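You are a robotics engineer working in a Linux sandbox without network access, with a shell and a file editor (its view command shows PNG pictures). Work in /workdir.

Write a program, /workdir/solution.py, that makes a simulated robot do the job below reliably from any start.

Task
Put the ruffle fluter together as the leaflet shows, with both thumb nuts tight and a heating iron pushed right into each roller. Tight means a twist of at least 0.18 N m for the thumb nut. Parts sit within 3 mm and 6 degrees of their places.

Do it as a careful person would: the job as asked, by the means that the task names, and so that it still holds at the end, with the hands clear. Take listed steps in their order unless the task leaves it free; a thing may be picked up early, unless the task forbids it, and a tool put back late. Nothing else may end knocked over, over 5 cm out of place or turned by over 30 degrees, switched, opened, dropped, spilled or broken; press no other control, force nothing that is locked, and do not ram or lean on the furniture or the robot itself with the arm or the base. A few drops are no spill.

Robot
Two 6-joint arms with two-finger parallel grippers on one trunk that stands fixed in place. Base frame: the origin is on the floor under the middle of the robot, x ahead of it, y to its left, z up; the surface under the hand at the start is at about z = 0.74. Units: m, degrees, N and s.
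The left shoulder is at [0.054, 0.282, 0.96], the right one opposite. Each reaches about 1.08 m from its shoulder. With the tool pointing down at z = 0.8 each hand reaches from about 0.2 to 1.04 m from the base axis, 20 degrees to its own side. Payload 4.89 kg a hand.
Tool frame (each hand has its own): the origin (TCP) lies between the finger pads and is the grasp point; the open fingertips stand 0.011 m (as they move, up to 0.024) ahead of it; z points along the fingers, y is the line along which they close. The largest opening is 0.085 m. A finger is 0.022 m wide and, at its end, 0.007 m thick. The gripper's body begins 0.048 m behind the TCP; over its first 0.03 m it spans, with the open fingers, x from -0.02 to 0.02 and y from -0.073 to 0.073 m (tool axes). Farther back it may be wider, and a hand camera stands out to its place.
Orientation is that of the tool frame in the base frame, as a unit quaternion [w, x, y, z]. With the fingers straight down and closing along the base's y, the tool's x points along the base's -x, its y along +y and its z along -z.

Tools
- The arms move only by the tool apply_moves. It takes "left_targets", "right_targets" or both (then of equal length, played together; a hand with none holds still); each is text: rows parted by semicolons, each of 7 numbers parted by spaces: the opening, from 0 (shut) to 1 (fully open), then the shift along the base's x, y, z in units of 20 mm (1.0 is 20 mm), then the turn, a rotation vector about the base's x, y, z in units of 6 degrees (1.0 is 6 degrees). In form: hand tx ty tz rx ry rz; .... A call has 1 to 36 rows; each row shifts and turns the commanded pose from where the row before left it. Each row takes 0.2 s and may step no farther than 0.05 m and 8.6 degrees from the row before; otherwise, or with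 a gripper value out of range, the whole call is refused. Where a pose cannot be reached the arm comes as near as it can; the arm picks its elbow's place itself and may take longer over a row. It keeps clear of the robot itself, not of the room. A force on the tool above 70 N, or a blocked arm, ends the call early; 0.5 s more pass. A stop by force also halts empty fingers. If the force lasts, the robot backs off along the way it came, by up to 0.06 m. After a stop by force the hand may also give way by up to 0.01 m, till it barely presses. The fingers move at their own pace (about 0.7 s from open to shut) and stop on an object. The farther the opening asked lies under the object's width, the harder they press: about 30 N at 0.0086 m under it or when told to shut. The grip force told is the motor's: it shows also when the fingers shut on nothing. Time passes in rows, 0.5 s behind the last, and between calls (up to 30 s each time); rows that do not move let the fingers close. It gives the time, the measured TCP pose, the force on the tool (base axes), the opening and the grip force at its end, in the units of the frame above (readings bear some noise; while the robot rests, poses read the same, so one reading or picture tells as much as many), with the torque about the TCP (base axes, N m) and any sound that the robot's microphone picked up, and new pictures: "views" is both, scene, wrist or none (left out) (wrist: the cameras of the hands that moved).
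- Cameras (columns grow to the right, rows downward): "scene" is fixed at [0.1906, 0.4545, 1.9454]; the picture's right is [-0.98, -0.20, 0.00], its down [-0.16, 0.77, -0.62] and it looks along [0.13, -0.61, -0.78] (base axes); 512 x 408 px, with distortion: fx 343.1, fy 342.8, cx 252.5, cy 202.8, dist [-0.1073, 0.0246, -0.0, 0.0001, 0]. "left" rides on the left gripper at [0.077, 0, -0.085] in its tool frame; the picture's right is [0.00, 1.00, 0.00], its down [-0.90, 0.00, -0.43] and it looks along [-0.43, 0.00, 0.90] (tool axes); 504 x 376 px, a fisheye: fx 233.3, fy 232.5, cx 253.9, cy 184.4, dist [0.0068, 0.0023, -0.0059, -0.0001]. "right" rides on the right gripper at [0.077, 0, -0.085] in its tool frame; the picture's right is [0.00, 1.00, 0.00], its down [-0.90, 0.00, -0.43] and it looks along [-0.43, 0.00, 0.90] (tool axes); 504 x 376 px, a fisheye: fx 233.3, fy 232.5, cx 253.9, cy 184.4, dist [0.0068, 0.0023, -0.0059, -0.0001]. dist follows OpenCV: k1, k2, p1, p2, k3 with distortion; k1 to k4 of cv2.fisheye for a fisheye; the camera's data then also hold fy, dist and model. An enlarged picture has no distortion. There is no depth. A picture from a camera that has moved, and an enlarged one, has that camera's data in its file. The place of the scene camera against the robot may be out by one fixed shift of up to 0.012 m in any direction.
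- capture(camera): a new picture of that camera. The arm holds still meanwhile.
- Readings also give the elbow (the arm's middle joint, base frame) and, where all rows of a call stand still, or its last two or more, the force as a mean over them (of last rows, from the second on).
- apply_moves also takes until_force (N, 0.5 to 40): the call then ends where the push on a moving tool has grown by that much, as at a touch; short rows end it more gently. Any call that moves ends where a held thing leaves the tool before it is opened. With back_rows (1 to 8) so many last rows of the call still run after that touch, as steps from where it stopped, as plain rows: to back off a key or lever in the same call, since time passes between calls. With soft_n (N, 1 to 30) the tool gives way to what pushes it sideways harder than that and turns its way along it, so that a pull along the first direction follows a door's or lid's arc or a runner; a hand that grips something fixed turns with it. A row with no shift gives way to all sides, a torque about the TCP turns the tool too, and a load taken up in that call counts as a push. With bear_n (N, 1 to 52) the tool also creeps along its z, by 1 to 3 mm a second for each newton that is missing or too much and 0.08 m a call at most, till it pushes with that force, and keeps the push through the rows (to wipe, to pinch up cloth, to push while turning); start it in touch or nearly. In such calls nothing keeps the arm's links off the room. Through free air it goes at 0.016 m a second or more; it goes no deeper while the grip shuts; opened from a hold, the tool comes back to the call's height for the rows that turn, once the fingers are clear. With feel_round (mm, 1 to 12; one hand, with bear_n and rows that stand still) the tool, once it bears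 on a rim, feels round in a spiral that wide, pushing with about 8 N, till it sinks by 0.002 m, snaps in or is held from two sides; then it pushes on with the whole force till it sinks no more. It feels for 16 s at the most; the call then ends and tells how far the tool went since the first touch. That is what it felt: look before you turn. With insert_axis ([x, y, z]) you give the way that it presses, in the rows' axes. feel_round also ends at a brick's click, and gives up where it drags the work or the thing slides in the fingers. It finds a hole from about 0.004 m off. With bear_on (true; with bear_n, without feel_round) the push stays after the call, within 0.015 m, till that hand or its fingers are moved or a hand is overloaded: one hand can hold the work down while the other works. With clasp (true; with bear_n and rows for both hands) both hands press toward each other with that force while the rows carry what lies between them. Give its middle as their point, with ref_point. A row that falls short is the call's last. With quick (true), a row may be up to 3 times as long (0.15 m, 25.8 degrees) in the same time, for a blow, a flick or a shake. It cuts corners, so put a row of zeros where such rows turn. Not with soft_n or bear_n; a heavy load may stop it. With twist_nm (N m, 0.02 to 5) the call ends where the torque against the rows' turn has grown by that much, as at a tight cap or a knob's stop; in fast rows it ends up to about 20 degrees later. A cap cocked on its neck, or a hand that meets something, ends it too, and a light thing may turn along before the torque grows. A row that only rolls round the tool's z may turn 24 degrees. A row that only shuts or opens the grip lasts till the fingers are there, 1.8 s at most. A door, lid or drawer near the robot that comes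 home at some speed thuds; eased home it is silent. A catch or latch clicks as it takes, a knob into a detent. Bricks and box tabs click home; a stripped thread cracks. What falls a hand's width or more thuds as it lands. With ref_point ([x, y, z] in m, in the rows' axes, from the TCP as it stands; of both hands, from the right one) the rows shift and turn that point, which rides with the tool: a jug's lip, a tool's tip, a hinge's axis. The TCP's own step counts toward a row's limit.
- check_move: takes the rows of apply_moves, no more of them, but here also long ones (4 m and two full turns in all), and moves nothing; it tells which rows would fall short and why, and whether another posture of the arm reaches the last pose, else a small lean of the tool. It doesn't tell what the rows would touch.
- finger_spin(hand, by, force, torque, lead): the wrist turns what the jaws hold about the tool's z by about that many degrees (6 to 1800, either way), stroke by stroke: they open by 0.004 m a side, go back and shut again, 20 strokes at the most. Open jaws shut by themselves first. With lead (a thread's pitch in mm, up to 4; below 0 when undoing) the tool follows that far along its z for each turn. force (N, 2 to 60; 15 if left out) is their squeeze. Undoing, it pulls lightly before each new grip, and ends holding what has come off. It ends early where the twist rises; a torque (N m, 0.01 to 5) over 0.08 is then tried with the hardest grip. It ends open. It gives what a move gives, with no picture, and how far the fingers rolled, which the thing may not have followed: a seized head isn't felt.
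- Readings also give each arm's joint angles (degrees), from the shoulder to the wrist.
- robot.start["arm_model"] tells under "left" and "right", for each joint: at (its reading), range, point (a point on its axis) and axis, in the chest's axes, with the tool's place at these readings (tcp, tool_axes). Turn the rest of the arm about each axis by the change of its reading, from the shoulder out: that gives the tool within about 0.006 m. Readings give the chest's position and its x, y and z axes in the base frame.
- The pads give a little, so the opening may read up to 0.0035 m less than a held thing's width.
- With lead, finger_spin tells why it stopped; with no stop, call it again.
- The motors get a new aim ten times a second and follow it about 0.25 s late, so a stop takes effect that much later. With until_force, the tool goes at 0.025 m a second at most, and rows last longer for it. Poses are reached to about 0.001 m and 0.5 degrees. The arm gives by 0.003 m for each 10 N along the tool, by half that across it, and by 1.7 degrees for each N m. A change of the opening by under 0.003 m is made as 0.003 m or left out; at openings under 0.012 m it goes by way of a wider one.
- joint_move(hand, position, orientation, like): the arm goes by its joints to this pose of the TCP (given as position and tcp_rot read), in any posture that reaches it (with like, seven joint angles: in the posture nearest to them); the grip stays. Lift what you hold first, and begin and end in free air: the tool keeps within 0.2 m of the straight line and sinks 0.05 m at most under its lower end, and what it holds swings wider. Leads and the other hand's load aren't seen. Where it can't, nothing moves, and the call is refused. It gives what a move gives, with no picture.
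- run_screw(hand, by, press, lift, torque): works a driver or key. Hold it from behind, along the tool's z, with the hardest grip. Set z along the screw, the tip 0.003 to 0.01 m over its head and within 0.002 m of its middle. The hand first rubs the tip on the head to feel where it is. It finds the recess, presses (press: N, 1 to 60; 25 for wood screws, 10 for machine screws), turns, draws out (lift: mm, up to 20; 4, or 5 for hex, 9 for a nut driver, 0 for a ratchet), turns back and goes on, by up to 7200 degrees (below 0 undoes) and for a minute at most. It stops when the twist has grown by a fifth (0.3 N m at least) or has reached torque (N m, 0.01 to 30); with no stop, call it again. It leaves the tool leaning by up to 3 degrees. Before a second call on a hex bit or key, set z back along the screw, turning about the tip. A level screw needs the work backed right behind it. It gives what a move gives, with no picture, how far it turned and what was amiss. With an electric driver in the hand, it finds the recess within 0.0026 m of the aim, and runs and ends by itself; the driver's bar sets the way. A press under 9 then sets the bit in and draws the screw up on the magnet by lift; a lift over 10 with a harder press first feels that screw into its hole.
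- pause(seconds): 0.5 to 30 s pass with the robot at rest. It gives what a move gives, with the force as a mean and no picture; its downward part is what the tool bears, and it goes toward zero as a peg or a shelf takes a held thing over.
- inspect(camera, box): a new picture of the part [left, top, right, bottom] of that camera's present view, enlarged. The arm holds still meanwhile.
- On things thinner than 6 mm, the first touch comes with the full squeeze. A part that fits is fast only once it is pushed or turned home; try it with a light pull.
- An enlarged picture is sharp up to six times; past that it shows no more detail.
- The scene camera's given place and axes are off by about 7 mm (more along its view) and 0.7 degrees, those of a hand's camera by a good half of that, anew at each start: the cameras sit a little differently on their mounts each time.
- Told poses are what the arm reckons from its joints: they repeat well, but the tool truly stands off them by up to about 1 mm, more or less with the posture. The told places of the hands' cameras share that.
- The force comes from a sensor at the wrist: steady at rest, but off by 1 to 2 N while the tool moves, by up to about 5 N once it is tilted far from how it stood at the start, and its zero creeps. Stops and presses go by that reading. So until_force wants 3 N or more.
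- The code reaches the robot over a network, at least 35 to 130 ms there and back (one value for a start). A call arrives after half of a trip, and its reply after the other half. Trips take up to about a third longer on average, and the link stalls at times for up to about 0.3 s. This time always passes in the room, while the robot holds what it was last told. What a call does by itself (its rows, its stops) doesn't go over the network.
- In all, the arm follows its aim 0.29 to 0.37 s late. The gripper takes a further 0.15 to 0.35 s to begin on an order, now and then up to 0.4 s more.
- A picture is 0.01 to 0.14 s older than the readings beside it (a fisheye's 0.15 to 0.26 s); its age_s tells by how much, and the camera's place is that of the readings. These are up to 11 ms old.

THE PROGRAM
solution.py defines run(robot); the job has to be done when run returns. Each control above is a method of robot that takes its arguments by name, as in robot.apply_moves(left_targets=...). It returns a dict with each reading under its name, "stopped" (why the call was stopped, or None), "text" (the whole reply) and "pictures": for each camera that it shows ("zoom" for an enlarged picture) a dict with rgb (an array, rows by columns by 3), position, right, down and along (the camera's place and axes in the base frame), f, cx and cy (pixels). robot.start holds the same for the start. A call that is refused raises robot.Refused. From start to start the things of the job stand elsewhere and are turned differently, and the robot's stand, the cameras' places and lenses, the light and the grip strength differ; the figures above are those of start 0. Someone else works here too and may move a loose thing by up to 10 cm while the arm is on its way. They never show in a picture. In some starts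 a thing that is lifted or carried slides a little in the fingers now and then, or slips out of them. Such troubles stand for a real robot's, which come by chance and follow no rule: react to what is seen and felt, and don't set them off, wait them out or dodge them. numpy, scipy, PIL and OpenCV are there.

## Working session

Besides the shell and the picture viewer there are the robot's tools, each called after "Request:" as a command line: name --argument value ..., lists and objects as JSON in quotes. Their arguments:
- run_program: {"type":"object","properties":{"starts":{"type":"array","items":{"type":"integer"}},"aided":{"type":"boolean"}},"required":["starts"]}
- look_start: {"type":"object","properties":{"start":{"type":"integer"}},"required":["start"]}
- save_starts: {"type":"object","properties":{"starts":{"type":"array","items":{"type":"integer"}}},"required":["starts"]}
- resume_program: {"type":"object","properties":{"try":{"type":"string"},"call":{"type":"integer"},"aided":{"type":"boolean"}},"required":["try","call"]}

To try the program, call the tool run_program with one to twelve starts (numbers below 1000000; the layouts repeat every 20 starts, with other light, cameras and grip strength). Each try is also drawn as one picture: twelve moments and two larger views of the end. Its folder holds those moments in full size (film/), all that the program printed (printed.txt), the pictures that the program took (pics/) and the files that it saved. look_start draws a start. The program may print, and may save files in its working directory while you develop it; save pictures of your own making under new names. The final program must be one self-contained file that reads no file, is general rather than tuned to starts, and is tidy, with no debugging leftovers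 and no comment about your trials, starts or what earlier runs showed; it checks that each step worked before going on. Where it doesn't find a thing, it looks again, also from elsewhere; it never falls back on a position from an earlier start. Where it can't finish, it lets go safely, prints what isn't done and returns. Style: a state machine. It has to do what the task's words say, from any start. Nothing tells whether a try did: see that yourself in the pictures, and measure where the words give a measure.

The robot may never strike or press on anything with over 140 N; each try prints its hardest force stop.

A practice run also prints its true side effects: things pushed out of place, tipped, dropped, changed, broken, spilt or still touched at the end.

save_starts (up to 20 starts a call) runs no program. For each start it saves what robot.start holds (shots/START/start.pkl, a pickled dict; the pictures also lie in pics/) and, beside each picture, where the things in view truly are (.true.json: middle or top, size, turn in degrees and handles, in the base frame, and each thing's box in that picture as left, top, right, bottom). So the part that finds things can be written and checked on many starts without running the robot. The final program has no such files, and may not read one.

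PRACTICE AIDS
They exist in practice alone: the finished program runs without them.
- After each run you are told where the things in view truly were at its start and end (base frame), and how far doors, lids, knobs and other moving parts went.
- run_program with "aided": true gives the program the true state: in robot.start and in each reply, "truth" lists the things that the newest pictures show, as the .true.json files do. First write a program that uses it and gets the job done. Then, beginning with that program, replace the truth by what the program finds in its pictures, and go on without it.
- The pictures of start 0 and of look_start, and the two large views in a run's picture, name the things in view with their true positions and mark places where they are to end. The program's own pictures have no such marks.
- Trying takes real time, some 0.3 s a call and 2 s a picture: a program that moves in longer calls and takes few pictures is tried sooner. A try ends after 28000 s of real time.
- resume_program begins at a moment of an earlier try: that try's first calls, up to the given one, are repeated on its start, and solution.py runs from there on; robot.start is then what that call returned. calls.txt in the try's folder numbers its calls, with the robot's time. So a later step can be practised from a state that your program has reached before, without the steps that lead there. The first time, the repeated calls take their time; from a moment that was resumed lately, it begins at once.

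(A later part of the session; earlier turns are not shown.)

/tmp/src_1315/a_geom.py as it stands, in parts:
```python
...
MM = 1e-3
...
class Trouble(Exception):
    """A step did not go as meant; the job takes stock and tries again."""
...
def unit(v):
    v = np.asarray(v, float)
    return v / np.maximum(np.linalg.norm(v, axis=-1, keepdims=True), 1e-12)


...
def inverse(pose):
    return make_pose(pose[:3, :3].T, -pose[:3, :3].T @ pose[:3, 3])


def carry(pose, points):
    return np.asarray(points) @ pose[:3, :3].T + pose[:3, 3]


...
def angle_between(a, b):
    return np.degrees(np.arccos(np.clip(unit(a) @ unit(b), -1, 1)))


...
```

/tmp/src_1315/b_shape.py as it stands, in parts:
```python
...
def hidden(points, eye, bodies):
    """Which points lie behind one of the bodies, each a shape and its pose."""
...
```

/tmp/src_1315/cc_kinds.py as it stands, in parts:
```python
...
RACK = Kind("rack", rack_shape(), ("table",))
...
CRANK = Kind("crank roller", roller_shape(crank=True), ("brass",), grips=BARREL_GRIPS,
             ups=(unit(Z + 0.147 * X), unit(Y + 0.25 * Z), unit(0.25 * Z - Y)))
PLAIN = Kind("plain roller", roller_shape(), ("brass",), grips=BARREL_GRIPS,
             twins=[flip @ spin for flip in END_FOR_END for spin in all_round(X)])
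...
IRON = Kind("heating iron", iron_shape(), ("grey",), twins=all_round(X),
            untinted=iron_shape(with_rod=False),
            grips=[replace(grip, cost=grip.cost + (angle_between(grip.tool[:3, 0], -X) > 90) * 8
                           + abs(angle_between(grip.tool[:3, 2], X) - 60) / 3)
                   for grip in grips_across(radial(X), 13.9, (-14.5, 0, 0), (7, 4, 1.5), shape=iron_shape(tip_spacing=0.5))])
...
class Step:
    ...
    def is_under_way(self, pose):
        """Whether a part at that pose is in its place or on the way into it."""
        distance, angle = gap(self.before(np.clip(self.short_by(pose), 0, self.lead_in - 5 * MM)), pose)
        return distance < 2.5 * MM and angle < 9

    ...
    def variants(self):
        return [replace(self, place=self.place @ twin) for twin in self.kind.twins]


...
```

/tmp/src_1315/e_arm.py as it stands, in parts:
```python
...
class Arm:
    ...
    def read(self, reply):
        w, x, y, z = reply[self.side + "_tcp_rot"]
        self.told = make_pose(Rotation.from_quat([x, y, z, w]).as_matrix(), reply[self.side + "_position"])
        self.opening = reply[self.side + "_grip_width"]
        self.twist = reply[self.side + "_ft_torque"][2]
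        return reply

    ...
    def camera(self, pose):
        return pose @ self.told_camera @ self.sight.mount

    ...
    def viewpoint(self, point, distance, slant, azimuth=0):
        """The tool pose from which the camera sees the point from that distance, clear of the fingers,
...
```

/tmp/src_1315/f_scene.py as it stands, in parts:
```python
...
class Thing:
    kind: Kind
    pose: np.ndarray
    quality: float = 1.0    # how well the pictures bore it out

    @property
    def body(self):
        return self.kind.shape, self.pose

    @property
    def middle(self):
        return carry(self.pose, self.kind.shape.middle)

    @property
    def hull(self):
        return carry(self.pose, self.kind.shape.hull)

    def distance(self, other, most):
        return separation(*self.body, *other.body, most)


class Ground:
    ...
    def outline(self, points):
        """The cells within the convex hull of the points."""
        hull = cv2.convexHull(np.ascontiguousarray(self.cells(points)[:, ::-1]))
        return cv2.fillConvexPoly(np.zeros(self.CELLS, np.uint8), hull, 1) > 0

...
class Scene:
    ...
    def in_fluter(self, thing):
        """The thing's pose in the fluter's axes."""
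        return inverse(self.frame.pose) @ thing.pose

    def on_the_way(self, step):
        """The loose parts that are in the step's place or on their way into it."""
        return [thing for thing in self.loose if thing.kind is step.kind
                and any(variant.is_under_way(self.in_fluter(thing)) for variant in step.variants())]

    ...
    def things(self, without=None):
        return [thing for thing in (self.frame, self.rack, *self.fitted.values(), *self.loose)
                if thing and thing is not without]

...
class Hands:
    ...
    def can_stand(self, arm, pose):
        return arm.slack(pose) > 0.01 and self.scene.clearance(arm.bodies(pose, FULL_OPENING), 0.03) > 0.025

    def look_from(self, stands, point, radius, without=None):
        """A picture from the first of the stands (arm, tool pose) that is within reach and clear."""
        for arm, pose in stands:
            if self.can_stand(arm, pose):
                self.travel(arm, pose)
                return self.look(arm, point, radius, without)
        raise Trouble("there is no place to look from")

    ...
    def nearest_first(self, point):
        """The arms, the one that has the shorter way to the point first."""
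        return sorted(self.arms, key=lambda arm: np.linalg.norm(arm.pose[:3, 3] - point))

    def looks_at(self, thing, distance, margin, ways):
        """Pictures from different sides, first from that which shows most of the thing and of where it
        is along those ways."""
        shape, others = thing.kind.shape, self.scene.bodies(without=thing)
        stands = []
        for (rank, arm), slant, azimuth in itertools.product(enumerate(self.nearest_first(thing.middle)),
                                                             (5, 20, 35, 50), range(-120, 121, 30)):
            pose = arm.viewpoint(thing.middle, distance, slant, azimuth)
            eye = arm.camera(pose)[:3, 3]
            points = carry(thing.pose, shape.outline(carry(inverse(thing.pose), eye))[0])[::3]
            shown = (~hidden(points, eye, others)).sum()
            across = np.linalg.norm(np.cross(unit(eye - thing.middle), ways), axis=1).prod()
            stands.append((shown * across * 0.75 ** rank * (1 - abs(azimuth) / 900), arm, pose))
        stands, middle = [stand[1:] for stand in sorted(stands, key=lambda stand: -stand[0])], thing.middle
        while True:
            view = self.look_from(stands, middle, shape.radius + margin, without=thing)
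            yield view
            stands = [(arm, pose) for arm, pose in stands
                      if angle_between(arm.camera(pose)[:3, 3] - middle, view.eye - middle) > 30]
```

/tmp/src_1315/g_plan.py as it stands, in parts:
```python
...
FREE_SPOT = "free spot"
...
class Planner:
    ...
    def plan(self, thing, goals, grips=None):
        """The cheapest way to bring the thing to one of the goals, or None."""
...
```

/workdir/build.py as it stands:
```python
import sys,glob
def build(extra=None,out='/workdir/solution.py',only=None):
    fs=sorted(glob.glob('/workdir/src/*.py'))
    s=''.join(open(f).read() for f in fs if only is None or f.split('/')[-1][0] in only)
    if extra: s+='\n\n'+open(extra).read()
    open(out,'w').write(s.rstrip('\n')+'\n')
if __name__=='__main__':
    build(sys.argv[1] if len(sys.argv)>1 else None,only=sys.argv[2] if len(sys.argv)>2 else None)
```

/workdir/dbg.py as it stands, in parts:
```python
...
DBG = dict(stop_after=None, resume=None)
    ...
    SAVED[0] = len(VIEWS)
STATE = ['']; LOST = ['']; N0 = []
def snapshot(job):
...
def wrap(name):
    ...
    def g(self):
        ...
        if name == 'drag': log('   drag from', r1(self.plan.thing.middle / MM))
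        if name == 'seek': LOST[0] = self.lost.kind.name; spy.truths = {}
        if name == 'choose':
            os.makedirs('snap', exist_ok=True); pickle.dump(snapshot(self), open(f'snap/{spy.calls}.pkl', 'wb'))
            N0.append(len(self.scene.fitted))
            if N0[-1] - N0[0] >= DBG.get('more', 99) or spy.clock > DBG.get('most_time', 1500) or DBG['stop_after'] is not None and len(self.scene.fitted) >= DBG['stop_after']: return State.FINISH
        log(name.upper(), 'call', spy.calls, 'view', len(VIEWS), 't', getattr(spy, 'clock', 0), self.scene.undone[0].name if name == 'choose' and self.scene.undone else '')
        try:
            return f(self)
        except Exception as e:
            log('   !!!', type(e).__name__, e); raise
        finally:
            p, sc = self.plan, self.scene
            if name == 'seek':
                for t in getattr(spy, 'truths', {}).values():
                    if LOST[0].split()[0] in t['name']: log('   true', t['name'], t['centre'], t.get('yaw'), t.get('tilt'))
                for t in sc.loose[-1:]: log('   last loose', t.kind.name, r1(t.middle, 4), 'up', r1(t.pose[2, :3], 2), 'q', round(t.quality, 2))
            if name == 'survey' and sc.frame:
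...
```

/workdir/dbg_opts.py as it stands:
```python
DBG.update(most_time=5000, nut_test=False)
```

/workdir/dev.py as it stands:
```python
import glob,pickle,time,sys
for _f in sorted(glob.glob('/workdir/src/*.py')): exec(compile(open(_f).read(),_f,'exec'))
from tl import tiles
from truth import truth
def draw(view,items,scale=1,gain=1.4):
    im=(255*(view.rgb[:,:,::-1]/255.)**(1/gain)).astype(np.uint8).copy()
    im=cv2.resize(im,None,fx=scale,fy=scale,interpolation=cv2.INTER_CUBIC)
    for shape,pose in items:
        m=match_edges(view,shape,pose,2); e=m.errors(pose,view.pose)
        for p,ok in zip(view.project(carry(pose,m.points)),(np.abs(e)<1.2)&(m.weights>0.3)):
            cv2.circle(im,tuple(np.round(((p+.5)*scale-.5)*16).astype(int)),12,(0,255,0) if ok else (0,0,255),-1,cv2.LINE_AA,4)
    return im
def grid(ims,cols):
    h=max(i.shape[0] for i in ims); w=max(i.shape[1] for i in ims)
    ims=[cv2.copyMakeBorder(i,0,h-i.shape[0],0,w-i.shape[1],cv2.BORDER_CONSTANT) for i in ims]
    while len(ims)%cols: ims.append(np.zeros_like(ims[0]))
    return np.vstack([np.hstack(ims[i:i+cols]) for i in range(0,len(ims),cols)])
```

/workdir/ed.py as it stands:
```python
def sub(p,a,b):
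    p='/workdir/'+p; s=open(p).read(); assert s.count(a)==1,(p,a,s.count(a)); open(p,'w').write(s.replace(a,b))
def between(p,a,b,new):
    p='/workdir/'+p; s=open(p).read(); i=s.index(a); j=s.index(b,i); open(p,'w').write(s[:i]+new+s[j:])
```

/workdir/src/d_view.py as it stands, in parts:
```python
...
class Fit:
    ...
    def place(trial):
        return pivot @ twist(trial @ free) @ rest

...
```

```bash
cd /workdir; sort -k2 -n /tmp/mem.txt | tail -1; for r in 99 89; do echo == $r; grep -n "" runs/035_start$r/log.txt | awk -F: '/crank roller$/{f=1} f{print; n++} n>52{exit}' | cut -d: -f2- | cut -c1-170 | sed 's/, / /g; s/; the commanded.*//'; done
```

```text
14:41:29 2975
== 99
CHOOSE call 173 view 48 t 375.9 crank roller
   plan right crank roller [0.559 -0.268 0.756] -> crank roller tilts 9 0 grip [0.0 0.0 14.5] [1.0 -0.0 -0.0] open 41.0 standoff 0.0 cost 0.1 goalcost 0.0 cpu 0.1
PICK call 173 view 48 t 375.9 
   fit 48 crank roller share 0.82 merit 178 vs start [0.5 0.5 0.0] [0.0 -0.0 -0.1]
   fit 48 crank roller share 0.37 merit -65 vs start [-2.3 1.5 0.0] [-0.0 -0.0 -0.5]
   fit 48 crank roller share 0.48 merit -17 vs start [2.7 -2.7 0.0] [0.0 -0.0 -0.0]
   fit 48 crank roller share 0.45 merit -22 vs start [-3.8 4.6 0.0] [0.0 0.0 -0.2]
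   opening 28.8 grasp vs nominal (tool axes) [0.7 -0.2 -0.2] [0.4 0.2 -0.5]
CARRY call 184 view 49 t 392.9 
   fit 49 crank roller share 0.77 merit 143 vs start [0.0 0.4 -0.0] [0.1 -0.0 0.1]
   fit 49 crank roller share 0.76 merit 135 vs start [-0.0 -0.0 0.2] [-0.0 0.1 -0.0]
   fit 49 crank roller share 0.79 merit 150 vs start [0.9 -0.0 1.6] [0.0 7.2 0.0]
   opening 28.8 grasp vs nominal (tool axes) [0.7 -1.4 -0.5] [0.5 0.3 -0.3]
LINE_UP call 187 view 50 t 398.3 
   fit 50 crank roller share 0.55 merit 27 vs start [0.0 1.8 -0.0] [0.2 0.0 0.1]
   fit 50 crank roller share 0.63 merit 64 vs start [0.2 0.0 2.2] [-0.1 -0.7 0.0]
   fit 50 crank roller share 0.59 merit 48 vs start [1.1 0.0 2.0] [0.2 6.6 0.0]
   fit 50 crank roller share 0.66 merit 83 vs start [6.6 0.0 1.6] [0.1 7.1 -0.0]
   fit 51 frame share 0.71 merit 239 vs start [0.2 0.3 0.0] [0.0 0.0 0.0]
   opening 28.8 grasp vs nominal (tool axes) [0.1 -1.2 -2.6] [0.7 -0.4 -0.3]
INSERT call 194 view 52 t 407.2 
   stop 195 right [0.6497 -0.0688 0.8039] stopped in row 7 (right hand): the force on the tool changed by as much as was asked
   at [-0.3 0.2 2.8] [-0.0 0.2 0.1] force [-1.1 0.5 -1.4]
   stop 196 right [0.6484 -0.0702 0.8034] stopped in row 2 (right hand): it sank and bears again or is held from two sides
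   at [1.2 -0.9 2.3] [0.9 0.0 0.4] force [0.8 1.1 -3.4]
CENTRE call 196 view 52 t 415.4 
   stop 197 right [0.6484 -0.0704 0.8035] stopped in row 5 (right hand): the force on the tool changed by as much as was asked
   stop 198 right [0.6482 -0.0673 0.8035] stopped in row 10 (right hand): the force on the tool changed by as much as was asked
   trim miss [0.21 0.05 0.1] y -68.8
LET_GO call 202 view 52 t 423.3 
CHECK call 204 view 52 t 426.4 
   fit 52 frame share 0.72 merit 390 vs start [0.1 0.6 0.0] [0.0 0.0 0.0]
   fit 52 crank roller share 0.65 merit 92 vs start [0.6 0.4 6.2] [-0.3 0.8 0.3]
CHOOSE call 207 view 53 t 430.1 crank roller
   plan right crank roller [0.651 -0.087 0.785] -> crank roller tilts 1 0 grip [-0.0 0.0 14.5] [-1.0 0.0 -0.0] open 41.0 standoff 0.0 cost 0.0 goalcost 0.0 cpu 0.0
PICK call 207 view 53 t 430.1 
   fit 53 frame share 0.69 merit 280 vs start [-0.5 0.2 0.0] [0.0 0.0 0.0]
   fit 53 crank roller share 0.75 merit 116 vs start [-0.4 -0.4 2.3] [0.5 -1.1 0.6]
CHOOSE call 210 view 54 t 440.5 crank roller
   plan right crank roller [0.651 -0.088 0.781] -> crank roller tilts 1 0 grip [-0.0 0.0 14.5] [-1.0 0.0 -0.0] open 41.0 standoff 0.0 cost 0.0 goalcost 0.0 cpu 0.1
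PICK call 210 view 54 t 440.5 
   fit 54 frame share 0.68 merit 245 vs start [-0.7 0.2 0.0] [0.0 0.0 0.0]
   fit 54 crank roller share 0.71 merit 96 vs start [-0.1 -0.5 2.0] [0.0 -1.3 0.5]
   opening 28.8 grasp vs nominal (tool axes) [0.9 0.1 -0.7] [-0.2 -0.0 -0.1]
INSERT call 220 view 55 t 455.0 
   stop 221 right [0.6495 -0.07 0.8026] stopped in row 2 (right hand): the force on the tool changed by as much as was asked
   at [0.0 -0.1 -0.5] [-0.1 -0.9 0.1] force [-0.2 0.7 0.8]
   at [0.0 -0.1 -0.5] [-0.1 -0.9 0.1] force [-0.2 0.7 0.8]
CENTRE call 221 view 55 t 456.4 
   stop 222 right [0.6494 -0.0708 0.8024] stopped in row 6 (right hand): the force on the tool changed by as much as was asked
   stop 223 right [0.6496 -0.0684 0.8024] stopped in row 7 (right hand): the force on the tool changed by as much as was asked
   trim miss [0.3 -0.4 -0.2] y -70.0
LET_GO call 227 view 55 t 464.7 
== 89
CHOOSE call 182 view 48 t 393.2 crank roller
   plan right crank roller [0.513 -0.133 0.755] -> crank roller tilts 9 0 grip [0.0 0.0 14.5] [1.0 -0.0 -0.0] open 41.0 standoff 0.0 cost 0.1 goalcost 0.0 cpu 0.1
PICK call 182 view 48 t 393.2 
   fit 48 crank roller share 0.72 merit 122 vs start [0.0 0.2 0.0] [0.0 -0.0 -0.1]
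   fit 48 crank roller share 0.34 merit -79 vs start [2.8 -1.3 0.0] [-0.0 -0.0 -0.3]
   fit 48 crank roller share 0.46 merit -28 vs start [-6.0 1.1 0.0] [0.0 -0.0 0.3]
   fit 48 crank roller share 0.44 merit -29 vs start [6.0 -1.0 0.0] [0.0 -0.0 -0.3]
   opening 28.9 grasp vs nominal (tool axes) [0.2 0.1 -0.4] [0.1 -0.1 0.4]
CARRY call 192 view 49 t 413.6 
   fit 49 crank roller share 0.75 merit 130 vs start [0.0 1.1 0.0] [-1.1 -0.0 0.1]
   fit 49 crank roller share 0.75 merit 128 vs start [-0.1 0.1 0.2] [0.5 0.3 0.2]
   fit 49 crank roller share 0.76 merit 134 vs start [0.8 0.1 1.2] [-0.4 7.4 -0.1]
   opening 28.9 grasp vs nominal (tool axes) [0.3 -0.3 -0.5] [-1.5 0.2 0.2]
LINE_UP call 195 view 50 t 420.7 
   fit 50 crank roller share 0.55 merit 27 vs start [0.0 2.9 -0.0] [-0.3 -0.0 -0.3]
   fit 50 crank roller share 0.57 merit 38 vs start [-0.1 -0.1 0.8] [0.1 0.4 0.0]
   fit 50 crank roller share 0.58 merit 40 vs start [1.2 -0.1 0.9] [-0.1 7.4 0.0]
   fit 50 crank roller share 0.69 merit 97 vs start [7.7 -0.0 1.2] [-0.1 6.9 -0.0]
   fit 51 frame share 0.76 merit 300 vs start [0.1 -0.1 0.0] [0.0 0.0 0.0]
   opening 28.9 grasp vs nominal (tool axes) [0.2 0.9 -1.4] [-1.9 0.6 -0.0]
INSERT call 202 view 52 t 429.7 
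   stop 203 right [0.6995 0.0295 0.8029] stopped in row 7 (right hand): the force on the tool changed by as much as was asked
   at [-0.4 0.3 0.8] [0.2 0.0 0.2] force [0.4 0.4 -2.5]
   at [-0.4 0.3 0.8] [0.2 0.0 0.2] force [0.4 0.4 -2.5]
CENTRE call 203 view 52 t 432.1 
   stop 204 right [0.6988 0.0286 0.8028] stopped in row 7 (right hand): the force on the tool changed by as much as was asked
   stop 205 right [0.6997 0.0315 0.8032] stopped in row 9 (right hand): the force on the tool changed by as much as was asked
   trim miss [0.5 0.55 -0.2] y 30.6
LET_GO call 209 view 52 t 440.6 
CHECK call 211 view 52 t 443.8 
   fit 52 frame share 0.74 merit 424 vs start [0.1 0.3 0.0] [0.0 0.0 0.0]
   fit 52 crank roller share 0.61 merit 64 vs start [-0.1 0.6 3.2] [1.0 -0.2 0.6]
   fit 53 frame share 0.74 merit 439 vs start [0.3 0.1 0.0] [0.0 0.0 0.0]
   fit 53 crank roller share 0.61 merit 52 vs start [-0.2 -0.3 1.5] [-0.4 -1.2 -0.1]
   !!! Trouble there is no place to look from
RECOVER call 217 view 54 t 459.1 
SEEK call 217 view 54 t 459.1 
   examine 64 plain roller [0.7 0.03 0.79] 0.67 -> crank roller [0.7 0.012 0.781] [-0.0 0.03 1.0] 0.73
   last loose rubber buffer [0.5031 0.0433 0.7468] up [0.0 0.0 1.0] q 0.78
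SURVEY call 247 view 64 t 518.8 
   examine 78 plain roller [0.763 -0.205 0.769] 0.65 -> plain roller [0.762 -0.207 0.785] [0.0 -0.15 0.99] 0.76
   examine 80 heating iron [0.847 -0.157 0.774] 0.69 -> heating iron [0.847 -0.156 0.774] [-0.01 -0.0 1.0] 0.64
   examine 82 heating iron [0.807 -0.173 0.774] 0.56 -> heating iron [0.806 -0.173 0.773] [-0.02 -0.0 1.0] 0.56
   examine 84 double bearing [0.79 0.085 0.755] 0.62 -> double bearing [0.791 0.085 0.755] [0.0 0.0 1.0] 0.72
   examine 91 plain roller [0.7 0.03 0.79] 0.69 -> crank roller [0.7 0.012 0.781] [-0.01 0.03 1.0] 0.72
   mount right [-0.9 1.0 2.3 -0.2 0.2 0.3] [0.5 -0.0 0.8]
   mount left [-1.9 -4.9 -8.9 0.1 0.2 0.2] [-0.5 0.0 -0.8]
    frame [0.6874 0.0292 0.8046] yaw -90.1 up [0.0 0.0 1.0] q 1.0
    rack [0.7761 -0.2017 0.7603] yaw -67.6 up [0.0 0.0 1.0] q 1.0
    plain roller [0.7619 -0.2071 0.7852] yaw -67.8 up [0.0 -0.15 0.99] q 0.76
    yoke [0.803 0.2181 0.7528] yaw 164.4 up [-0.0 0.0 1.0] q 0.93
    feed block [0.5751 -0.0244 0.7665] yaw 103.2 up [-0.0 -0.0 1.0] q 0.81
    heating iron [0.8472 -0.1564 0.7736] yaw -67.6 up [-0.01 -0.0 1.0] q 0.64
```

```bash
cd /workdir; python3 - <<'E'
from ed import *
between('src/f_scene.py','    def on_the_way(self, step):','    @property\n    def level','''    def on_the_way(self, step, things=None):
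        """Those of the things, or of the loose parts, that are in the step's place or on their way into it."""
        return [thing for thing in things or self.loose if thing.kind is step.kind
                and any(variant.is_under_way(self.in_fluter(thing)) for variant in step.variants())]

    def has_room(self, thing):
        """Whether no known thing takes up the same place. A part may sit on a stud or in a bore that is meant for it."""
        core = carry(thing.pose, np.vstack([(corners + corners.mean(0)) / 2 for corners in thing.kind.shape.corners]))
        begun = any(self.on_the_way(step, [thing]) for step in self.undone)
        passed = (RACK, CRANK, PLAIN) if thing.kind is IRON else (RACK,)
        return all(other.kind.shape.distance(carry(inverse(other.pose), core), MM) > -2 * MM
                   and other.distance(thing, MM) > -4 * MM
                   for other in (self.loose if begun else self.things()) if other.kind not in passed)

''')
between('src/f_scene.py','        stands = []\n        for (rank','\n\n','XXX') if 0 else None
s=open('src/f_scene.py').read(); i=s.index('        stands = []\n        for (rank')
s=s[:i]+'''        stands, middle = [], thing.middle
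        for (rank, arm), farther, slant, azimuth in itertools.product(enumerate(self.nearest_first(middle)), (0, 1),
                                                                      (5, 20, 35, 50), range(-120, 121, 30)):
            pose = arm.viewpoint(middle, distance + 0.06 * farther, slant, azimuth)
            eye = arm.camera(pose)[:3, 3]
            points = carry(thing.pose, shape.outline(carry(inverse(thing.pose), eye))[0])[::3]
            shown = (~hidden(points, eye, others)).sum()
            across = np.linalg.norm(np.cross(unit(eye - middle), ways), axis=1).prod()
            stands.append((shown * across * 0.75 ** (rank + farther) * (1 - abs(azimuth) / 900), arm, pose))
        stands = [stand[1:] for stand in sorted(stands, key=lambda stand: -stand[0])]
        while stands:
            view = self.look_from(stands, middle, shape.radius + margin, without=thing)
            yield view
            stands = [(arm, pose) for arm, pose in stands
                      if angle_between(arm.camera(pose)[:3, 3] - middle, view.eye - middle) > 30 and self.can_stand(arm, pose)]


'''
open('src/f_scene.py','w').write(s)
sub('dbg.py',"""        try:
            return f(self)""","""        try:
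            key = name, self.plan and self.plan.goal.name
            if name in DBG.get('fail', ()) and key not in FAILED and key[1] != FREE_SPOT:
                FAILED.add(key); raise Trouble('injected at ' + key[1])
            return f(self)""")
sub('dbg.py',"STATE = [''];","FAILED = set(); STATE = [''];")
E
cat ed.py; sed -n '/def on_the_way/,/def things/p' src/f_scene.py
```

```text
def sub(p,a,b):
    p='/workdir/'+p; s=open(p).read(); assert s.count(a)==1,(p,a,s.count(a)); open(p,'w').write(s.replace(a,b))
def between(p,a,b,new):
    p='/workdir/'+p; s=open(p).read(); i=s.index(a); j=s.index(b,i); open(p,'w').write(s[:i]+new+s[j:])
    def on_the_way(self, step, things=None):
        """Those of the things, or of the loose parts, that are in the step's place or on their way into it."""
        return [thing for thing in things or self.loose if thing.kind is step.kind
                and any(variant.is_under_way(self.in_fluter(thing)) for variant in step.variants())]

    def has_room(self, thing):
        """Whether no known thing takes up the same place. A part may sit on a stud or in a bore that is meant for it."""
        core = carry(thing.pose, np.vstack([(corners + corners.mean(0)) / 2 for corners in thing.kind.shape.corners]))
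        begun = any(self.on_the_way(step, [thing]) for step in self.undone)
        passed = (RACK, CRANK, PLAIN) if thing.kind is IRON else (RACK,)
        return all(other.kind.shape.distance(carry(inverse(other.pose), core), MM) > -2 * MM
                   and other.distance(thing, MM) > -4 * MM
                   for other in (self.loose if begun else self.things()) if other.kind not in passed)

    @property
    def level(self):
        return self.frame.pose[2, 3] if self.frame else 0.74

    def things(self, without=None):
```

```bash
cd /workdir; echo "DBG.update(most_time=9000, fail=('check',))" > dbg_opts.py; python3 build.py dbg.py
```

```text
(no output)
```

Request:
run_program --starts '[99,89,91]' --aided true

```text
start 99: the program ran to its end; ended at 5749 s after 2419 calls; force stops 0; side effects: none; picture: runs/036_start99/film.png
truly, at the start (base frame, m): half bearing middle [0.703, 0.032, 0.748], turned -23.0 degrees; half bearing middle [0.509, 0.108, 0.748], turned -88.0 degrees; double bearing middle [0.427, 0.264, 0.755], turned 1.0 degrees; rubber buffer middle [0.557, 0.127, 0.747], turned 96.0 degrees; half bearing middle [0.543, -0.047, 0.748], turned -101.0 degrees; half bearing middle [0.462, -0.001, 0.748], turned -55.0 degrees; double bearing middle [0.728, -0.068, 0.755], turned 20.0 degrees; rubber buffer middle [0.599, 0.279, 0.747], turned -125.0 degrees; crank roller middle [0.56, -0.269, 0.755], turned -45.0 degrees; plain roller middle [0.741, -0.3, 0.784], turned -92.0 degrees; heating iron middle [0.795, -0.287, 0.774], turned -92.0 degrees; heating iron middle [0.84, -0.289, 0.774], turned -92.0 degrees; fluter yoke middle [0.724, 0.193, 0.753], turned -121.0 degrees; feed block middle [0.851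, 0.216, 0.767], turned -145.0 degrees; thumb nut middle [0.832, 0.071, 0.748], turned 24.0 degrees; thumb nut middle [0.838, -0.037, 0.748], turned 38.0 degrees
truly, at the end (base frame, m): half bearing middle [0.65, -0.128, 0.782], turned 90.0 degrees; half bearing middle [0.65, -0.012, 0.828], turned 90.0 degrees; double bearing middle [0.65, -0.012, 0.805], turned -90.0 degrees; rubber buffer middle [0.65, -0.012, 0.842], turned -90.0 degrees; half bearing middle [0.65, -0.012, 0.782], turned 90.0 degrees; half bearing middle [0.65, -0.128, 0.828], turned 90.0 degrees; double bearing middle [0.65, -0.128, 0.805], turned 90.0 degrees; rubber buffer middle [0.65, -0.128, 0.842], turned 90.0 degrees; crank roller middle [0.65, -0.09, 0.779], turned -90.0 degrees; plain roller middle [0.65, -0.071, 0.819], turned -90.0 degrees; heating iron middle [0.65, -0.036, 0.789], turned -90.0 degrees; heating iron middle [0.71, 0.139, 0.746], turned -135.0 degrees; fluter yoke middle [0.651, -0.069, 0.863], turned 90.0 degrees; feed block middle [0.605, -0.069, 0.779], turned -91.0 degrees; thumb nut middle [0.669, -0.012, 0.864], turned -20.0 degrees; thumb nut middle [0.669, -0.128, 0.864], turned -146.0 degrees
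CHECK: injected at left lower half bearing
CHECK: injected at right lower half bearing
CHECK: injected at crank roller
CHECK: injected at left double bearing
CHECK: injected at right double bearing
CHECK: injected at plain roller
CHECK: injected at left upper half bearing
CHECK: injected at right upper half bearing
CHECK: injected at left rubber buffer
CHECK: injected at right rubber buffer
CHECK: injected at yoke
CHECK: injected at left thumb nut
CHECK: injected at right thumb nut
PICK: the feed block is not where it was seen
CHECK: injected at feed block
CHECK: injected at lower heating iron
LINE_UP: the heating iron has slid too far in the fingers
LINE_UP: the heating iron has slid too far in the fingers
LINE_UP: the heating iron has slid too far in the fingers
INSERT: the heating iron does not go in
INSERT: the heating iron does not go in
INSERT: the heating iron does not go in
LINE_UP: the heating iron has slid too far in the fingers
Not done: lower heating iron, upper heating iron
calls 2419 views 646 clock 5748.8 real 6174 cpu 1888 MB 429

start 89: the program ran to its end; ended at 1054 s after 524 calls; force stops 0; side effects: none; picture: runs/036_start89/film.png
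truly, at the start (base frame, m): half bearing middle [0.602, 0.05, 0.748], turned -64.0 degrees; half bearing middle [0.541, 0.173, 0.748], turned -73.0 degrees; double bearing middle [0.792, 0.086, 0.755], turned 50.0 degrees; rubber buffer middle [0.484, 0.399, 0.747], turned -90.0 degrees; half bearing middle [0.838, 0.355, 0.748], turned 44.0 degrees; half bearing middle [0.673, 0.154, 0.748], turned -120.0 degrees; double bearing middle [0.794, 0.406, 0.755], turned -45.0 degrees; rubber buffer middle [0.504, 0.045, 0.747], turned -5.0 degrees; crank roller middle [0.512, -0.132, 0.755], turned 169.0 degrees; plain roller middle [0.763, -0.206, 0.784], turned -68.0 degrees; heating iron middle [0.806, -0.172, 0.774], turned -68.0 degrees; heating iron middle [0.847, -0.155, 0.774], turned -68.0 degrees; fluter yoke middle [0.804, 0.219, 0.753], turned 164.0 degrees; feed block middle [0.576, -0.023, 0.767], turned -76.0 degrees; thumb nut middle [0.866, 0.108, 0.748], turned -59.0 degrees; thumb nut middle [0.826, 0.005, 0.748], turned -149.0 degrees
truly, at the end (base frame, m): half bearing middle [0.7, -0.028, 0.782], turned -90.0 degrees; half bearing middle [0.7, -0.028, 0.798], turned -90.0 degrees; double bearing middle [0.792, 0.086, 0.755], turned 50.0 degrees; rubber buffer middle [0.484, 0.399, 0.747], turned -90.0 degrees; half bearing middle [0.7, 0.088, 0.782], turned -90.0 degrees; half bearing middle [0.673, 0.154, 0.748], turned -120.0 degrees; double bearing middle [0.794, 0.406, 0.755], turned -45.0 degrees; rubber buffer middle [0.504, 0.045, 0.747], turned -5.0 degrees; crank roller middle [0.512, -0.132, 0.755], turned 169.0 degrees; plain roller middle [0.763, -0.206, 0.784], turned -68.0 degrees; heating iron middle [0.806, -0.172, 0.774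], turned -68.0 degrees; heating iron middle [0.847, -0.155, 0.774], turned -68.0 degrees; fluter yoke middle [0.804, 0.219, 0.753], turned 164.0 degrees; feed block middle [0.576, -0.023, 0.767], turned -76.0 degrees; thumb nut middle [0.866, 0.108, 0.748], turned -59.0 degrees; thumb nut middle [0.826, 0.005, 0.748], turned -149.0 degrees
CHECK: injected at left lower half bearing
CHECK: injected at right lower half bearing
INSERT: the half bearing does not go in
INSERT: the half bearing does not go in
Not done: right lower half bearing, crank roller, left double bearing, right double bearing, plain roller, left upper half bearing, right upper half bearing, left rubber buffer, right rubber buffer, yoke, left thumb nut, right thumb nut, feed block, lower heating iron, upper heating iron
calls 524 views 114 clock 1053.8 real 1046 cpu 226 MB 377

start 91: the program ran to its end; ended at 4936 s after 2415 calls; force stops 0; side effects: none; picture: runs/036_start91/film.png
truly, at the start (base frame, m): half bearing middle [0.698, 0.143, 0.748], turned -180.0 degrees; half bearing middle [0.563, 0.084, 0.748], turned -104.0 degrees; double bearing middle [0.718, 0.205, 0.755], turned -142.0 degrees; rubber buffer middle [0.554, -0.073, 0.747], turned -153.0 degrees; half bearing middle [0.678, 0.261, 0.748], turned 99.0 degrees; half bearing middle [0.632, 0.057, 0.748], turned -113.0 degrees; double bearing middle [0.66, -0.032, 0.755], turned 96.0 degrees; rubber buffer middle [0.795, 0.266, 0.747], turned 69.0 degrees; crank roller middle [0.711, -0.353, 0.755], turned -87.0 degrees; plain roller middle [0.836, -0.313, 0.784], turned -89.0 degrees; heating iron middle [0.889, -0.297, 0.774], turned -89.0 degrees; heating iron middle [0.934, -0.297, 0.774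], turned -89.0 degrees; fluter yoke middle [0.849, 0.146, 0.753], turned 36.0 degrees; feed block middle [0.609, -0.268, 0.767], turned 83.0 degrees; thumb nut middle [0.823, -0.132, 0.748], turned -118.0 degrees; thumb nut middle [0.855, -0.187, 0.748], turned -25.0 degrees
truly, at the end (base frame, m): half bearing middle [0.75, -0.062, 0.782], turned -90.0 degrees; half bearing middle [0.75, -0.178, 0.828], turned 90.0 degrees; double bearing middle [0.75, -0.178, 0.805], turned -90.0 degrees; rubber buffer middle [0.75, -0.177, 0.842], turned 90.0 degrees; half bearing middle [0.75, -0.178, 0.782], turned -90.0 degrees; half bearing middle [0.75, -0.062, 0.828], turned -90.0 degrees; double bearing middle [0.75, -0.062, 0.805], turned 90.0 degrees; rubber buffer middle [0.75, -0.062, 0.842], turned 90.0 degrees; crank roller middle [0.751, -0.14, 0.779], turned -90.0 degrees; plain roller middle [0.75, -0.119, 0.819], turned -90.0 degrees; heating iron middle [0.75, -0.086, 0.789], turned -90.0 degrees; heating iron middle [0.554, -0.151, 0.746], turned 0.0 degrees; fluter yoke middle [0.751, -0.119, 0.863], turned -90.0 degrees; feed block middle [0.705, -0.119, 0.779], turned 90.0 degrees; thumb nut middle [0.769, -0.178, 0.864], turned 172.0 degrees; thumb nut middle [0.769, -0.062, 0.864], turned 66.0 degrees
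CARRY: the right hand was stopped: stopped in row 7 (right hand): the held thing left the tool; the commanded pose is now the measured one
CHECK: injected at left lower half bearing
CARRY: the right hand was stopped: stopped in row 4 (right hand): the held thing left the tool; the commanded pose is now the measured one
CHECK: injected at right lower half bearing
CHECK: injected at crank roller
CARRY: the left hand was stopped: stopped in row 10 (left hand): the held thing left the tool; the commanded pose is now the measured one
CHECK: injected at left double bearing
CHECK: injected at right double bearing
CHECK: injected at plain roller
CHECK: injected at left upper half bearing
CHECK: injected at right upper half bearing
CHECK: injected at left rubber buffer
CHECK: injected at right rubber buffer
CARRY: the left hand was stopped: stopped in row 9 (left hand): the held thing left the tool; the commanded pose is now the measured one
CHECK: injected at yoke
CHECK: injected at left thumb nut
CHECK: injected at right thumb nut
CHECK: injected at feed block
CHECK: injected at lower heating iron
INSERT: the heating iron does not go in
LINE_UP: the heating iron has slid too far in the fingers
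SEEK: the left hand fell short of its aim
INSERT: the heating iron does not go in
SEEK: the left hand fell short of its aim
INSERT: the heating iron does not go in
SEEK: the left hand fell short of its aim
LINE_UP: the heating iron has slid too far in the fingers
SEEK: the left hand fell short of its aim
Not done: lower heating iron, upper heating iron
calls 2415 views 539 clock 4936.1 real 5473 cpu 1215 MB 387
```

```bash
cd /workdir; f(){ grep -E "^(CHOOSE|SEEK|SURVEY)|examine|!!!|plan " runs/036_start$1/log.txt | sed 's/, / /g; s/ grip \[.*//; s/call [0-9]* //; s/; the commanded.*//' | cut -c1-130; }; f 89 | awk '/injected/{f=1} f' | head -50
```

```text
   !!! Trouble injected at left lower half bearing
SEEK view 36 t 268.2 
   examine 46 half bearing [0.7 0.087 0.782] 0.73 -> half bearing [0.7 0.087 0.783] [0.0 -0.01 1.0] 0.87
CHOOSE view 46 t 328.4 left lower half bearing
CHOOSE view 46 t 328.4 right lower half bearing
   plan right half bearing [0.601 0.049 0.748] -> right lower half bearing tilts 0 0
   !!! Trouble injected at right lower half bearing
SEEK view 50 t 383.0 
   examine 55 half bearing [0.559 0.024 0.748] 0.49 -> half bearing [0.56 0.018 0.778] [-0.03 1.0 0.0] 0.22
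   examine 57 half bearing [0.684 -0.204 0.748] 0.49 -> half bearing [0.689 -0.204 0.743] [0.95 0.28 -0.12] 0.37
   examine 59 half bearing [0.828 -0.146 0.748] 0.48 -> half bearing [0.827 -0.133 0.733] [-0.21 -0.02 0.98] 0.63
CHOOSE view 59 t 454.3 right lower half bearing
   plan right half bearing [0.54 0.172 0.748] -> free spot tilts 30 60
CHOOSE view 63 t 508.9 right lower half bearing
   plan left half bearing [0.54 0.17 0.755] -> right lower half bearing tilts 45 45
   !!! Trouble the half bearing does not go in
SEEK view 73 t 589.6 
   examine 78 half bearing [0.544 0.167 0.748] 0.52 -> half bearing [0.542 0.169 0.756] [-0.01 1.0 0.01] 0.92
CHOOSE view 78 t 617.1 right lower half bearing
   plan right half bearing [0.542 0.169 0.756] -> right lower half bearing tilts 45 45
   !!! Trouble the half bearing does not go in
SEEK view 88 t 719.7 
   examine 93 half bearing [0.545 0.17 0.748] 0.7 -> half bearing [0.545 0.17 0.748] [-0.01 0.0 1.0] 0.84
CHOOSE view 93 t 749.2 right lower half bearing
   plan right half bearing [0.545 0.17 0.748] -> right lower half bearing tilts 15 15
CHOOSE view 98 t 802.8 right lower half bearing
   plan right half bearing [0.699 -0.029 0.798] -> right lower half bearing tilts 15 15
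CHOOSE view 100 t 832.9 right lower half bearing
   plan right half bearing [0.699 -0.029 0.798] -> right lower half bearing tilts 15 15
CHOOSE view 102 t 863.5 right lower half bearing
   plan right half bearing [0.699 -0.029 0.798] -> right lower half bearing tilts 15 15
CHOOSE view 104 t 893.7 right lower half bearing
   plan right half bearing [0.699 -0.029 0.798] -> right lower half bearing tilts 15 15
CHOOSE view 106 t 925.1 right lower half bearing
   plan right half bearing [0.699 -0.029 0.798] -> right lower half bearing tilts 15 15
CHOOSE view 108 t 956.5 right lower half bearing
   plan right half bearing [0.699 -0.029 0.798] -> right lower half bearing tilts 15 15
CHOOSE view 110 t 987.5 right lower half bearing
   plan right half bearing [0.699 -0.029 0.798] -> right lower half bearing tilts 15 15
CHOOSE view 112 t 1018.4 right lower half bearing
   plan right half bearing [0.699 -0.029 0.798] -> right lower half bearing tilts 15 15
CHOOSE view 114 t 1048.4 right lower half bearing
```

```bash
cd /workdir; for r in 99 91; do echo == $r; grep -E "^(CHOOSE|SEEK|SURVEY)|!!!|plan " runs/036_start$r/log.txt | awk '/injected/{printf "\n%s: ", substr($0,28); next} /^SEEK/{printf "seek@%s ",$5} /^SURVEY/{printf "SURVEY@%s ",$5} /plan /{printf "plan "} /!!!/{printf "! "}'; echo; done
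```

```text
== 99
SURVEY@0 plan 
left lower half bearing: seek@42 plan 
right lower half bearing: seek@56 plan 
crank roller: seek@72 plan 
left double bearing: seek@88 plan plan plan plan 
right double bearing: seek@107 SURVEY@123 plan 
plain roller: seek@152 plan 
left upper half bearing: seek@166 plan 
right upper half bearing: seek@184 SURVEY@204 plan 
left rubber buffer: seek@233 plan 
right rubber buffer: seek@249 plan 
yoke: seek@265 plan 
left thumb nut: seek@279 plan plan 
right thumb nut: seek@295 plan ! seek@306 plan 
feed block: seek@315 plan 
lower heating iron: seek@329 SURVEY@345 plan ! seek@375 SURVEY@382 plan ! seek@422 SURVEY@433 plan ! seek@463 SURVEY@472 plan ! seek@507 SURVEY@516 plan ! seek@557 SURVEY@566 plan ! seek@605 SURVEY@612 plan ! 
== 91
SURVEY@0 plan ! seek@32 plan 
left lower half bearing: seek@41 plan ! seek@53 plan 
right lower half bearing: seek@62 plan 
crank roller: seek@86 plan ! seek@98 plan 
left double bearing: seek@107 plan 
right double bearing: seek@121 plan 
plain roller: seek@135 plan plan 
left upper half bearing: seek@151 plan 
right upper half bearing: seek@167 plan 
left rubber buffer: seek@185 plan 
right rubber buffer: seek@201 plan ! seek@215 plan 
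yoke: seek@224 plan 
left thumb nut: seek@238 plan plan plan 
right thumb nut: seek@260 plan 
feed block: seek@276 plan 
lower heating iron: seek@290 SURVEY@304 plan ! seek@337 SURVEY@351 plan ! seek@393 ! SURVEY@401 plan ! seek@438 ! SURVEY@448 plan ! seek@485 ! SURVEY@495 plan ! seek@531 ! 
```

```bash
cd /workdir; for r in 99 91; do echo == $r; grep -E "^(CHOOSE|SEEK|SURVEY)|examine|!!!" runs/036_start$r/log.txt | awk '/injected/{print substr($0,28); f=1; n++; next} /^CHOOSE|^SURVEY/{if(f&&/SURVEY/)print "   SURVEY"; f=0} f&&/examine/{print}' | sed 's/, / /g; s/examine//; s/ bearing//g; s/rubber //g; s/thumb //g; s/heating //g; s/ roller//g; s/0\././g' | paste -sd' ' | sed 's/ \(left\|right\|crank\|plain\|yoke\|feed\|lower\) \([a-z ]*\)     /\n\1 \2 /g; s/  */ /g'; done; grep -h "^INSERT\|^CHECK\|^LET_GO\|^CENTRE\|^TIGHTEN\|^LINE_UP" runs/0[23]*/printed.txt | grep -v injected | cut -c1-110 | sed 's/row [0-9]*//; s/right\|left//g' | sort | uniq -c | sort -rn
```

```text
== 99
left
lower half 52 half [.651 -.011 .782] .63 -> half [.651 -.011 .782] [.0 -.01 1.0] .76
right lower half 61 half [.747 -.296 .749] .43 -> half [.745 -.288 .76] [.99 .0 -.16] .38 68 half [.651 -.128 .783] .62 -> half [.65 -.128 .783] [-.0 .0 1.0] .81 crank 82 plain [.651 -.069 .791] .67 -> crank [.651 -.087 .781] [-.0 .03 1.0] .7
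left double 98 double [.651 -.011 .817] .62 -> double [.651 -.012 .818] [.02 .01 1.0] .6
right double 117 double [.651 -.127 .806] .65 -> double [.654 -.128 .757] [.01 1.0 -.04] .53 119 double [.511 .125 .757] .66 -> double [.53 .125 .768] [.01 -.03 1.0] .18 121 double [.626 .154 .769] .58 -> double [.62 .143 .769] [.0 1.0 -.04] .09 123 double [.675 -.031 .769] .52 -> double [.679 -.006 .743] [.96 .27 -.01] .4 SURVEY plain 162 plain [.651 -.07 .821] .65 -> plain [.651 -.07 .821] [.0 -.26 .97] .68
left upper half 171 half [.656 .038 .749] .69 -> half [.657 .002 .764] [.15 -.06 -.99] .31 173 half [.681 -.279 .749] .43 -> half [.675 -.264 .758] [-1.0 -.07 -.04] .37 180 half [.651 -.011 .828] .69 -> half [.651 -.011 .829] [.01 -.01 -1.0] .74
right upper half 189 half [.646 -.178 .749] .67 -> half [.648 -.154 .751] [-.01 .99 .13] .29 191 half [.673 -.326 .749] .43 -> half [.67 -.338 .75] [.96 .25 -.09] .35 198 half [.65 -.127 .829] .64 -> half [.656 -.132 .766] [-.02 1.0 .01] .65 200 half [.632 -.189 .75] .79 -> half [.639 -.16 .759] [-.22 .98 -.02] .23 202 half [.651 -.152 .762] .7 -> half [.655 -.135 .766] [-.06 1.0 .02] .39 204 half [.747 -.192 .757] .65 -> half [.762 -.211 .77] [-.28 .96 .03] .02 SURVEY
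left buffer 238 buffer [.651 .051 .748] .62 -> buffer [.66 .02 .761] [-.1 .99 -.05] .17 245 buffer [.65 -.012 .844] .78 -> buffer [.65 -.011 .845] [.01 .01 1.0] .84
right buffer 254 buffer [.651 -.191 .748] .6 -> buffer [.649 -.161 .755] [.99 .15 .06] .25 261 buffer [.65 -.128 .844] .78 -> buffer [.651 -.128 .843] [.02 .01 1.0] .87 yoke 275 yoke [.65 -.069 .864] .78 -> yoke [.651 -.07 .864] [.0 .01 1.0] .78
left nut 289 nut [.67 -.011 .865] .74 -> nut [.67 -.012 .865] [.01 .03 1.0] .73
right nut 305 nut [.67 -.127 .865] .72 -> nut [.67 -.128 .865] [.01 .03 1.0] .7
feed block 325 feed block [.606 -.069 .78] .68 -> feed block [.606 -.069 .78] [-.0 -.0 1.0] .6
lower iron 339 iron [.87 -.208 .76] .5 -> iron [.884 -.204 .76] [-.17 .0 .99] .28 341 iron [.874 -.004 .76] .45 -> iron [.889 -.012 .744] [.11 -.02 .99] .17 343 iron [.714 -.066 .76] .45 -> iron [.689 -.049 .742] [.06 -.0 1.0] .34 345 iron [.886 -.003 .748] .43 -> iron [.89 -.008 .741] [-.0 -.01 1.0] .18 SURVEY
== 91
left
lower half 51 half [.75 -.06 .783] .73 -> half [.75 -.06 .783] [.0 .01 1.0] .85
right lower half 67 half [.767 -.343 .748] .58 -> half [.765 -.352 .757] [.96 .15 -.24] .35 69 half [.587 -.319 .748] .53 -> half [.591 -.292 .764] [-.32 .95 .0] .61 71 half [.818 -.285 .748] .52 -> half [.819 -.285 .759] [-.13 .99 .05] .43 73 half [.763 -.282 .748] .51 -> half [.778 -.286 .771] [-.13 .99 .01] .36 80 half [.75 -.176 .782] .66 -> half [.75 -.176 .782] [.0 -.0 1.0] .77 crank 96 plain [.75 -.118 .791] .73 -> crank [.75 -.136 .781] [-.01 .01 1.0] .76
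left double 117 double [.75 -.06 .805] .64 -> double [.75 -.061 .805] [.0 -.0 1.0] .69
right double 131 double [.75 -.176 .805] .66 -> double [.75 -.176 .805] [-.0 -.0 1.0] .71 plain 145 plain [.75 -.118 .82] .71 -> plain [.75 -.118 .821] [.0 -.1 1.0] .73
left upper half 156 half [.757 -.012 .748] .65 -> half [.763 -.04 .749] [.01 .07 -1.0] .43 163 half [.75 -.06 .829] .7 -> half [.75 -.06 .828] [-.01 .0 -1.0] .74
right upper half 172 half [.783 -.216 .748] .69 -> half [.784 -.192 .762] [1.0 -.03 -.04] .32 174 half [.767 -.352 .748] .49 -> half [.765 -.355 .751] [.99 -.01 -.1] .35 181 half [.749 -.177 .828] .68 -> half [.75 -.176 .827] [-.01 -.02 -1.0] .75
left buffer 190 buffer [.794 -.023 .747] .57 -> buffer [.776 -.022 .767] [1.0 -.01 -.01] .23 197 buffer [.75 -.06 .843] .82 -> buffer [.75 -.06 .843] [.01 -.0 1.0] .87
right buffer 206 buffer [.78 -.227 .747] .52 -> buffer [.767 -.208 .76] [-.02 .0 1.0] .27 213 buffer [.75 -.176 .843] .79 -> buffer [.75 -.176 .844] [-.0 .0 1.0] .79 yoke 234 yoke [.751 -.118 .863] .78 -> yoke [.751 -.118 .863] [-.0 -.01 1.0] .79
left nut 243 nut [.794 .018 .748] .5 -> nut [.785 .002 .768] [.92 -.2 -.34] .09 250 nut [.769 -.06 .865] .88 -> nut [.769 -.06 .864] [.02 .0 1.0] .85
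right nut 265 nut [.825 -.238 .748] .56 -> nut [.816 -.25 .751] [.6 .43 .67] .15 272 nut [.769 -.176 .864] .81 -> nut [.769 -.176 .865] [-.01 .02 1.0] .75
feed block 286 feed block [.705 -.118 .779] .77 -> feed block [.705 -.118 .779] [-.01 -.0 1.0] .64
lower iron 300 iron [.75 -.085 .792] .43 -> iron [.748 -.085 .793] [.06 -.16 .99] .37 302 iron [.725 -.144 .759] .47 -> iron [.725 -.134 .782] [-.17 -.0 .98] .34 304 iron [.972 -.26 .747] .45 -> iron [.973 -.248 .757] [-.25 -.01 .97] .31 SURVEY
     17 LINE_UP: the heating iron has slid too far in the fingers
      6 INSERT: the heating iron does not go in
      5 INSERT: the rubber buffer does not go in
      4 INSERT: the half bearing does not go in
      2 CHECK: there is no place to look from
      1 LINE_UP: the plain roller does not show in the fingers
      1 LINE_UP: the half bearing has slid too far in the fingers
      1 INSERT: the plain roller does not go in
      1 INSERT: the feed block does not go in
      1 INSERT: the double bearing does not go in
      1 CHECK: the rubber buffer is not to be seen in its place
      1 CHECK: the plain roller is not to be seen in its place
      1 CHECK: the crank roller is not to be seen in its place
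```

```bash
cd /workdir; grep -n -B7 -A6 "fell short" runs/036_start91/log.txt | head -32 | cut -c1-200; n=$(grep -B8 "fell short" runs/036_start91/log.txt | grep ^SEEK | head -1 | awk '{print $3}'); sed -n "$((n+1)),$((n+36))p" runs/036_start91/calls.txt | cut -c1-170 | tail -14; grep -l "fell short" runs/*/printed.txt
```

```text
811-   !!! Trouble the heating iron has slid too far in the fingers
812-   opening 13.6 grasp vs nominal (tool axes) [-3.7, -0.6, -21.3] [1.2, -22.2, -0.1]
813-RECOVER call 1893 view 393 t 3852.2 
814-   stop 1895 left [0.5009, -0.1508, 0.7685] stopped in row 9 (left hand): the force on the tool changed by as much as was asked; the commanded pose now lies on the row's line, as far along as the 
815-SEEK call 1897 view 393 t 3865.7 
816-   examine 398 heating iron [0.558, -0.137, 0.774] 0.64 -> heating iron [0.554, -0.149, 0.746] [-0.03, 0.0, 1.0] 0.8
817-   examine 400 heating iron [0.538, -0.154, 0.774] 0.63 -> heating iron [0.554, -0.149, 0.746] [-0.03, 0.01, 1.0] 0.81
818:   !!! Trouble the left hand fell short of its aim
819-   true heating iron [0.75, -0.086, 0.789] -90.0 19
820-   true heating iron [0.553, -0.151, 0.746] 0.0 27
821-   last loose heating iron [0.5537, -0.1488, 0.7462] up [-0.03, 0.0, 1.0] q 0.8
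822-RECOVER call 1923 view 401 t 3921.1 
823-SURVEY call 1923 view 401 t 3921.1 
824-   examine 415 heating iron [0.547, -0.161, 0.774] 0.63 -> heating iron [0.554, -0.149, 0.746] [-0.03, 0.0, 1.0] 0.82
--
891-   !!! Trouble the heating iron does not go in
892-RECOVER call 2058 view 438 t 4184.7 
893-   stop 2061 left [0.497, -0.1511, 0.768] stopped in row 9 (left hand): the force on the tool changed by as much as was asked; the commanded pose now lies on the row's line, as far along as the to
894-SEEK call 2063 view 438 t 4196.1 
895-   examine 443 heating iron [0.545, -0.148, 0.774] 0.66 -> heating iron [0.549, -0.15, 0.746] [-0.03, 0.0, 1.0] 0.81
896-   examine 445 heating iron [0.534, -0.154, 0.774] 0.62 -> heating iron [0.549, -0.149, 0.746] [-0.03, 0.01, 1.0] 0.81
897-   examine 447 heating iron [0.556, -0.137, 0.774] 0.62 -> heating iron [0.549, -0.15, 0.746] [-0.03, -0.0, 1.0] 0.82
898:   !!! Trouble the left hand fell short of its aim
899-   true heating iron [0.75, -0.086, 0.789] -90.0 19
900-   true heating iron [0.548, -0.151, 0.746] 1.0 27
901-   last loose heating iron [0.5491, -0.1496, 0.7464] up [-0.03, 0.0, 1.0] q 0.81
902-RECOVER call 2095 view 448 t 4266.4 
903-SURVEY call 2095 view 448 t 4266.4 
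904-   examine 462 heating iron [0.55, -0.164, 0.774] 0.6 -> heating iron [0.549, -0.149, 0.746] [-0.03, 0.0, 1.0] 0.83
--
971-   !!! Trouble the heating iron does not go in
972-RECOVER call 2228 view 485 t 4512.9 
1920 3916.8 s pause
1921 3916.8 s inspect
1922 3920.2 s apply_moves
1923 3921.1 s apply_moves
1924 3926.2 s apply_moves
1925 3928.7 s apply_moves
1926 3929.8 s pause
1927 3929.9 s inspect
1928 3932.5 s apply_moves
1929 3933.7 s pause
1930 3933.7 s inspect
1931 3935.8 s apply_moves
1932 3936.9 s pause
1933 3937.0 s inspect
runs/036_start91/printed.txt
```

```bash
cd /workdir; python3 sv.py 036_start89 57-58 036_start91:67-68 -c 4 -s 0.75
```

```text
(no output)
```

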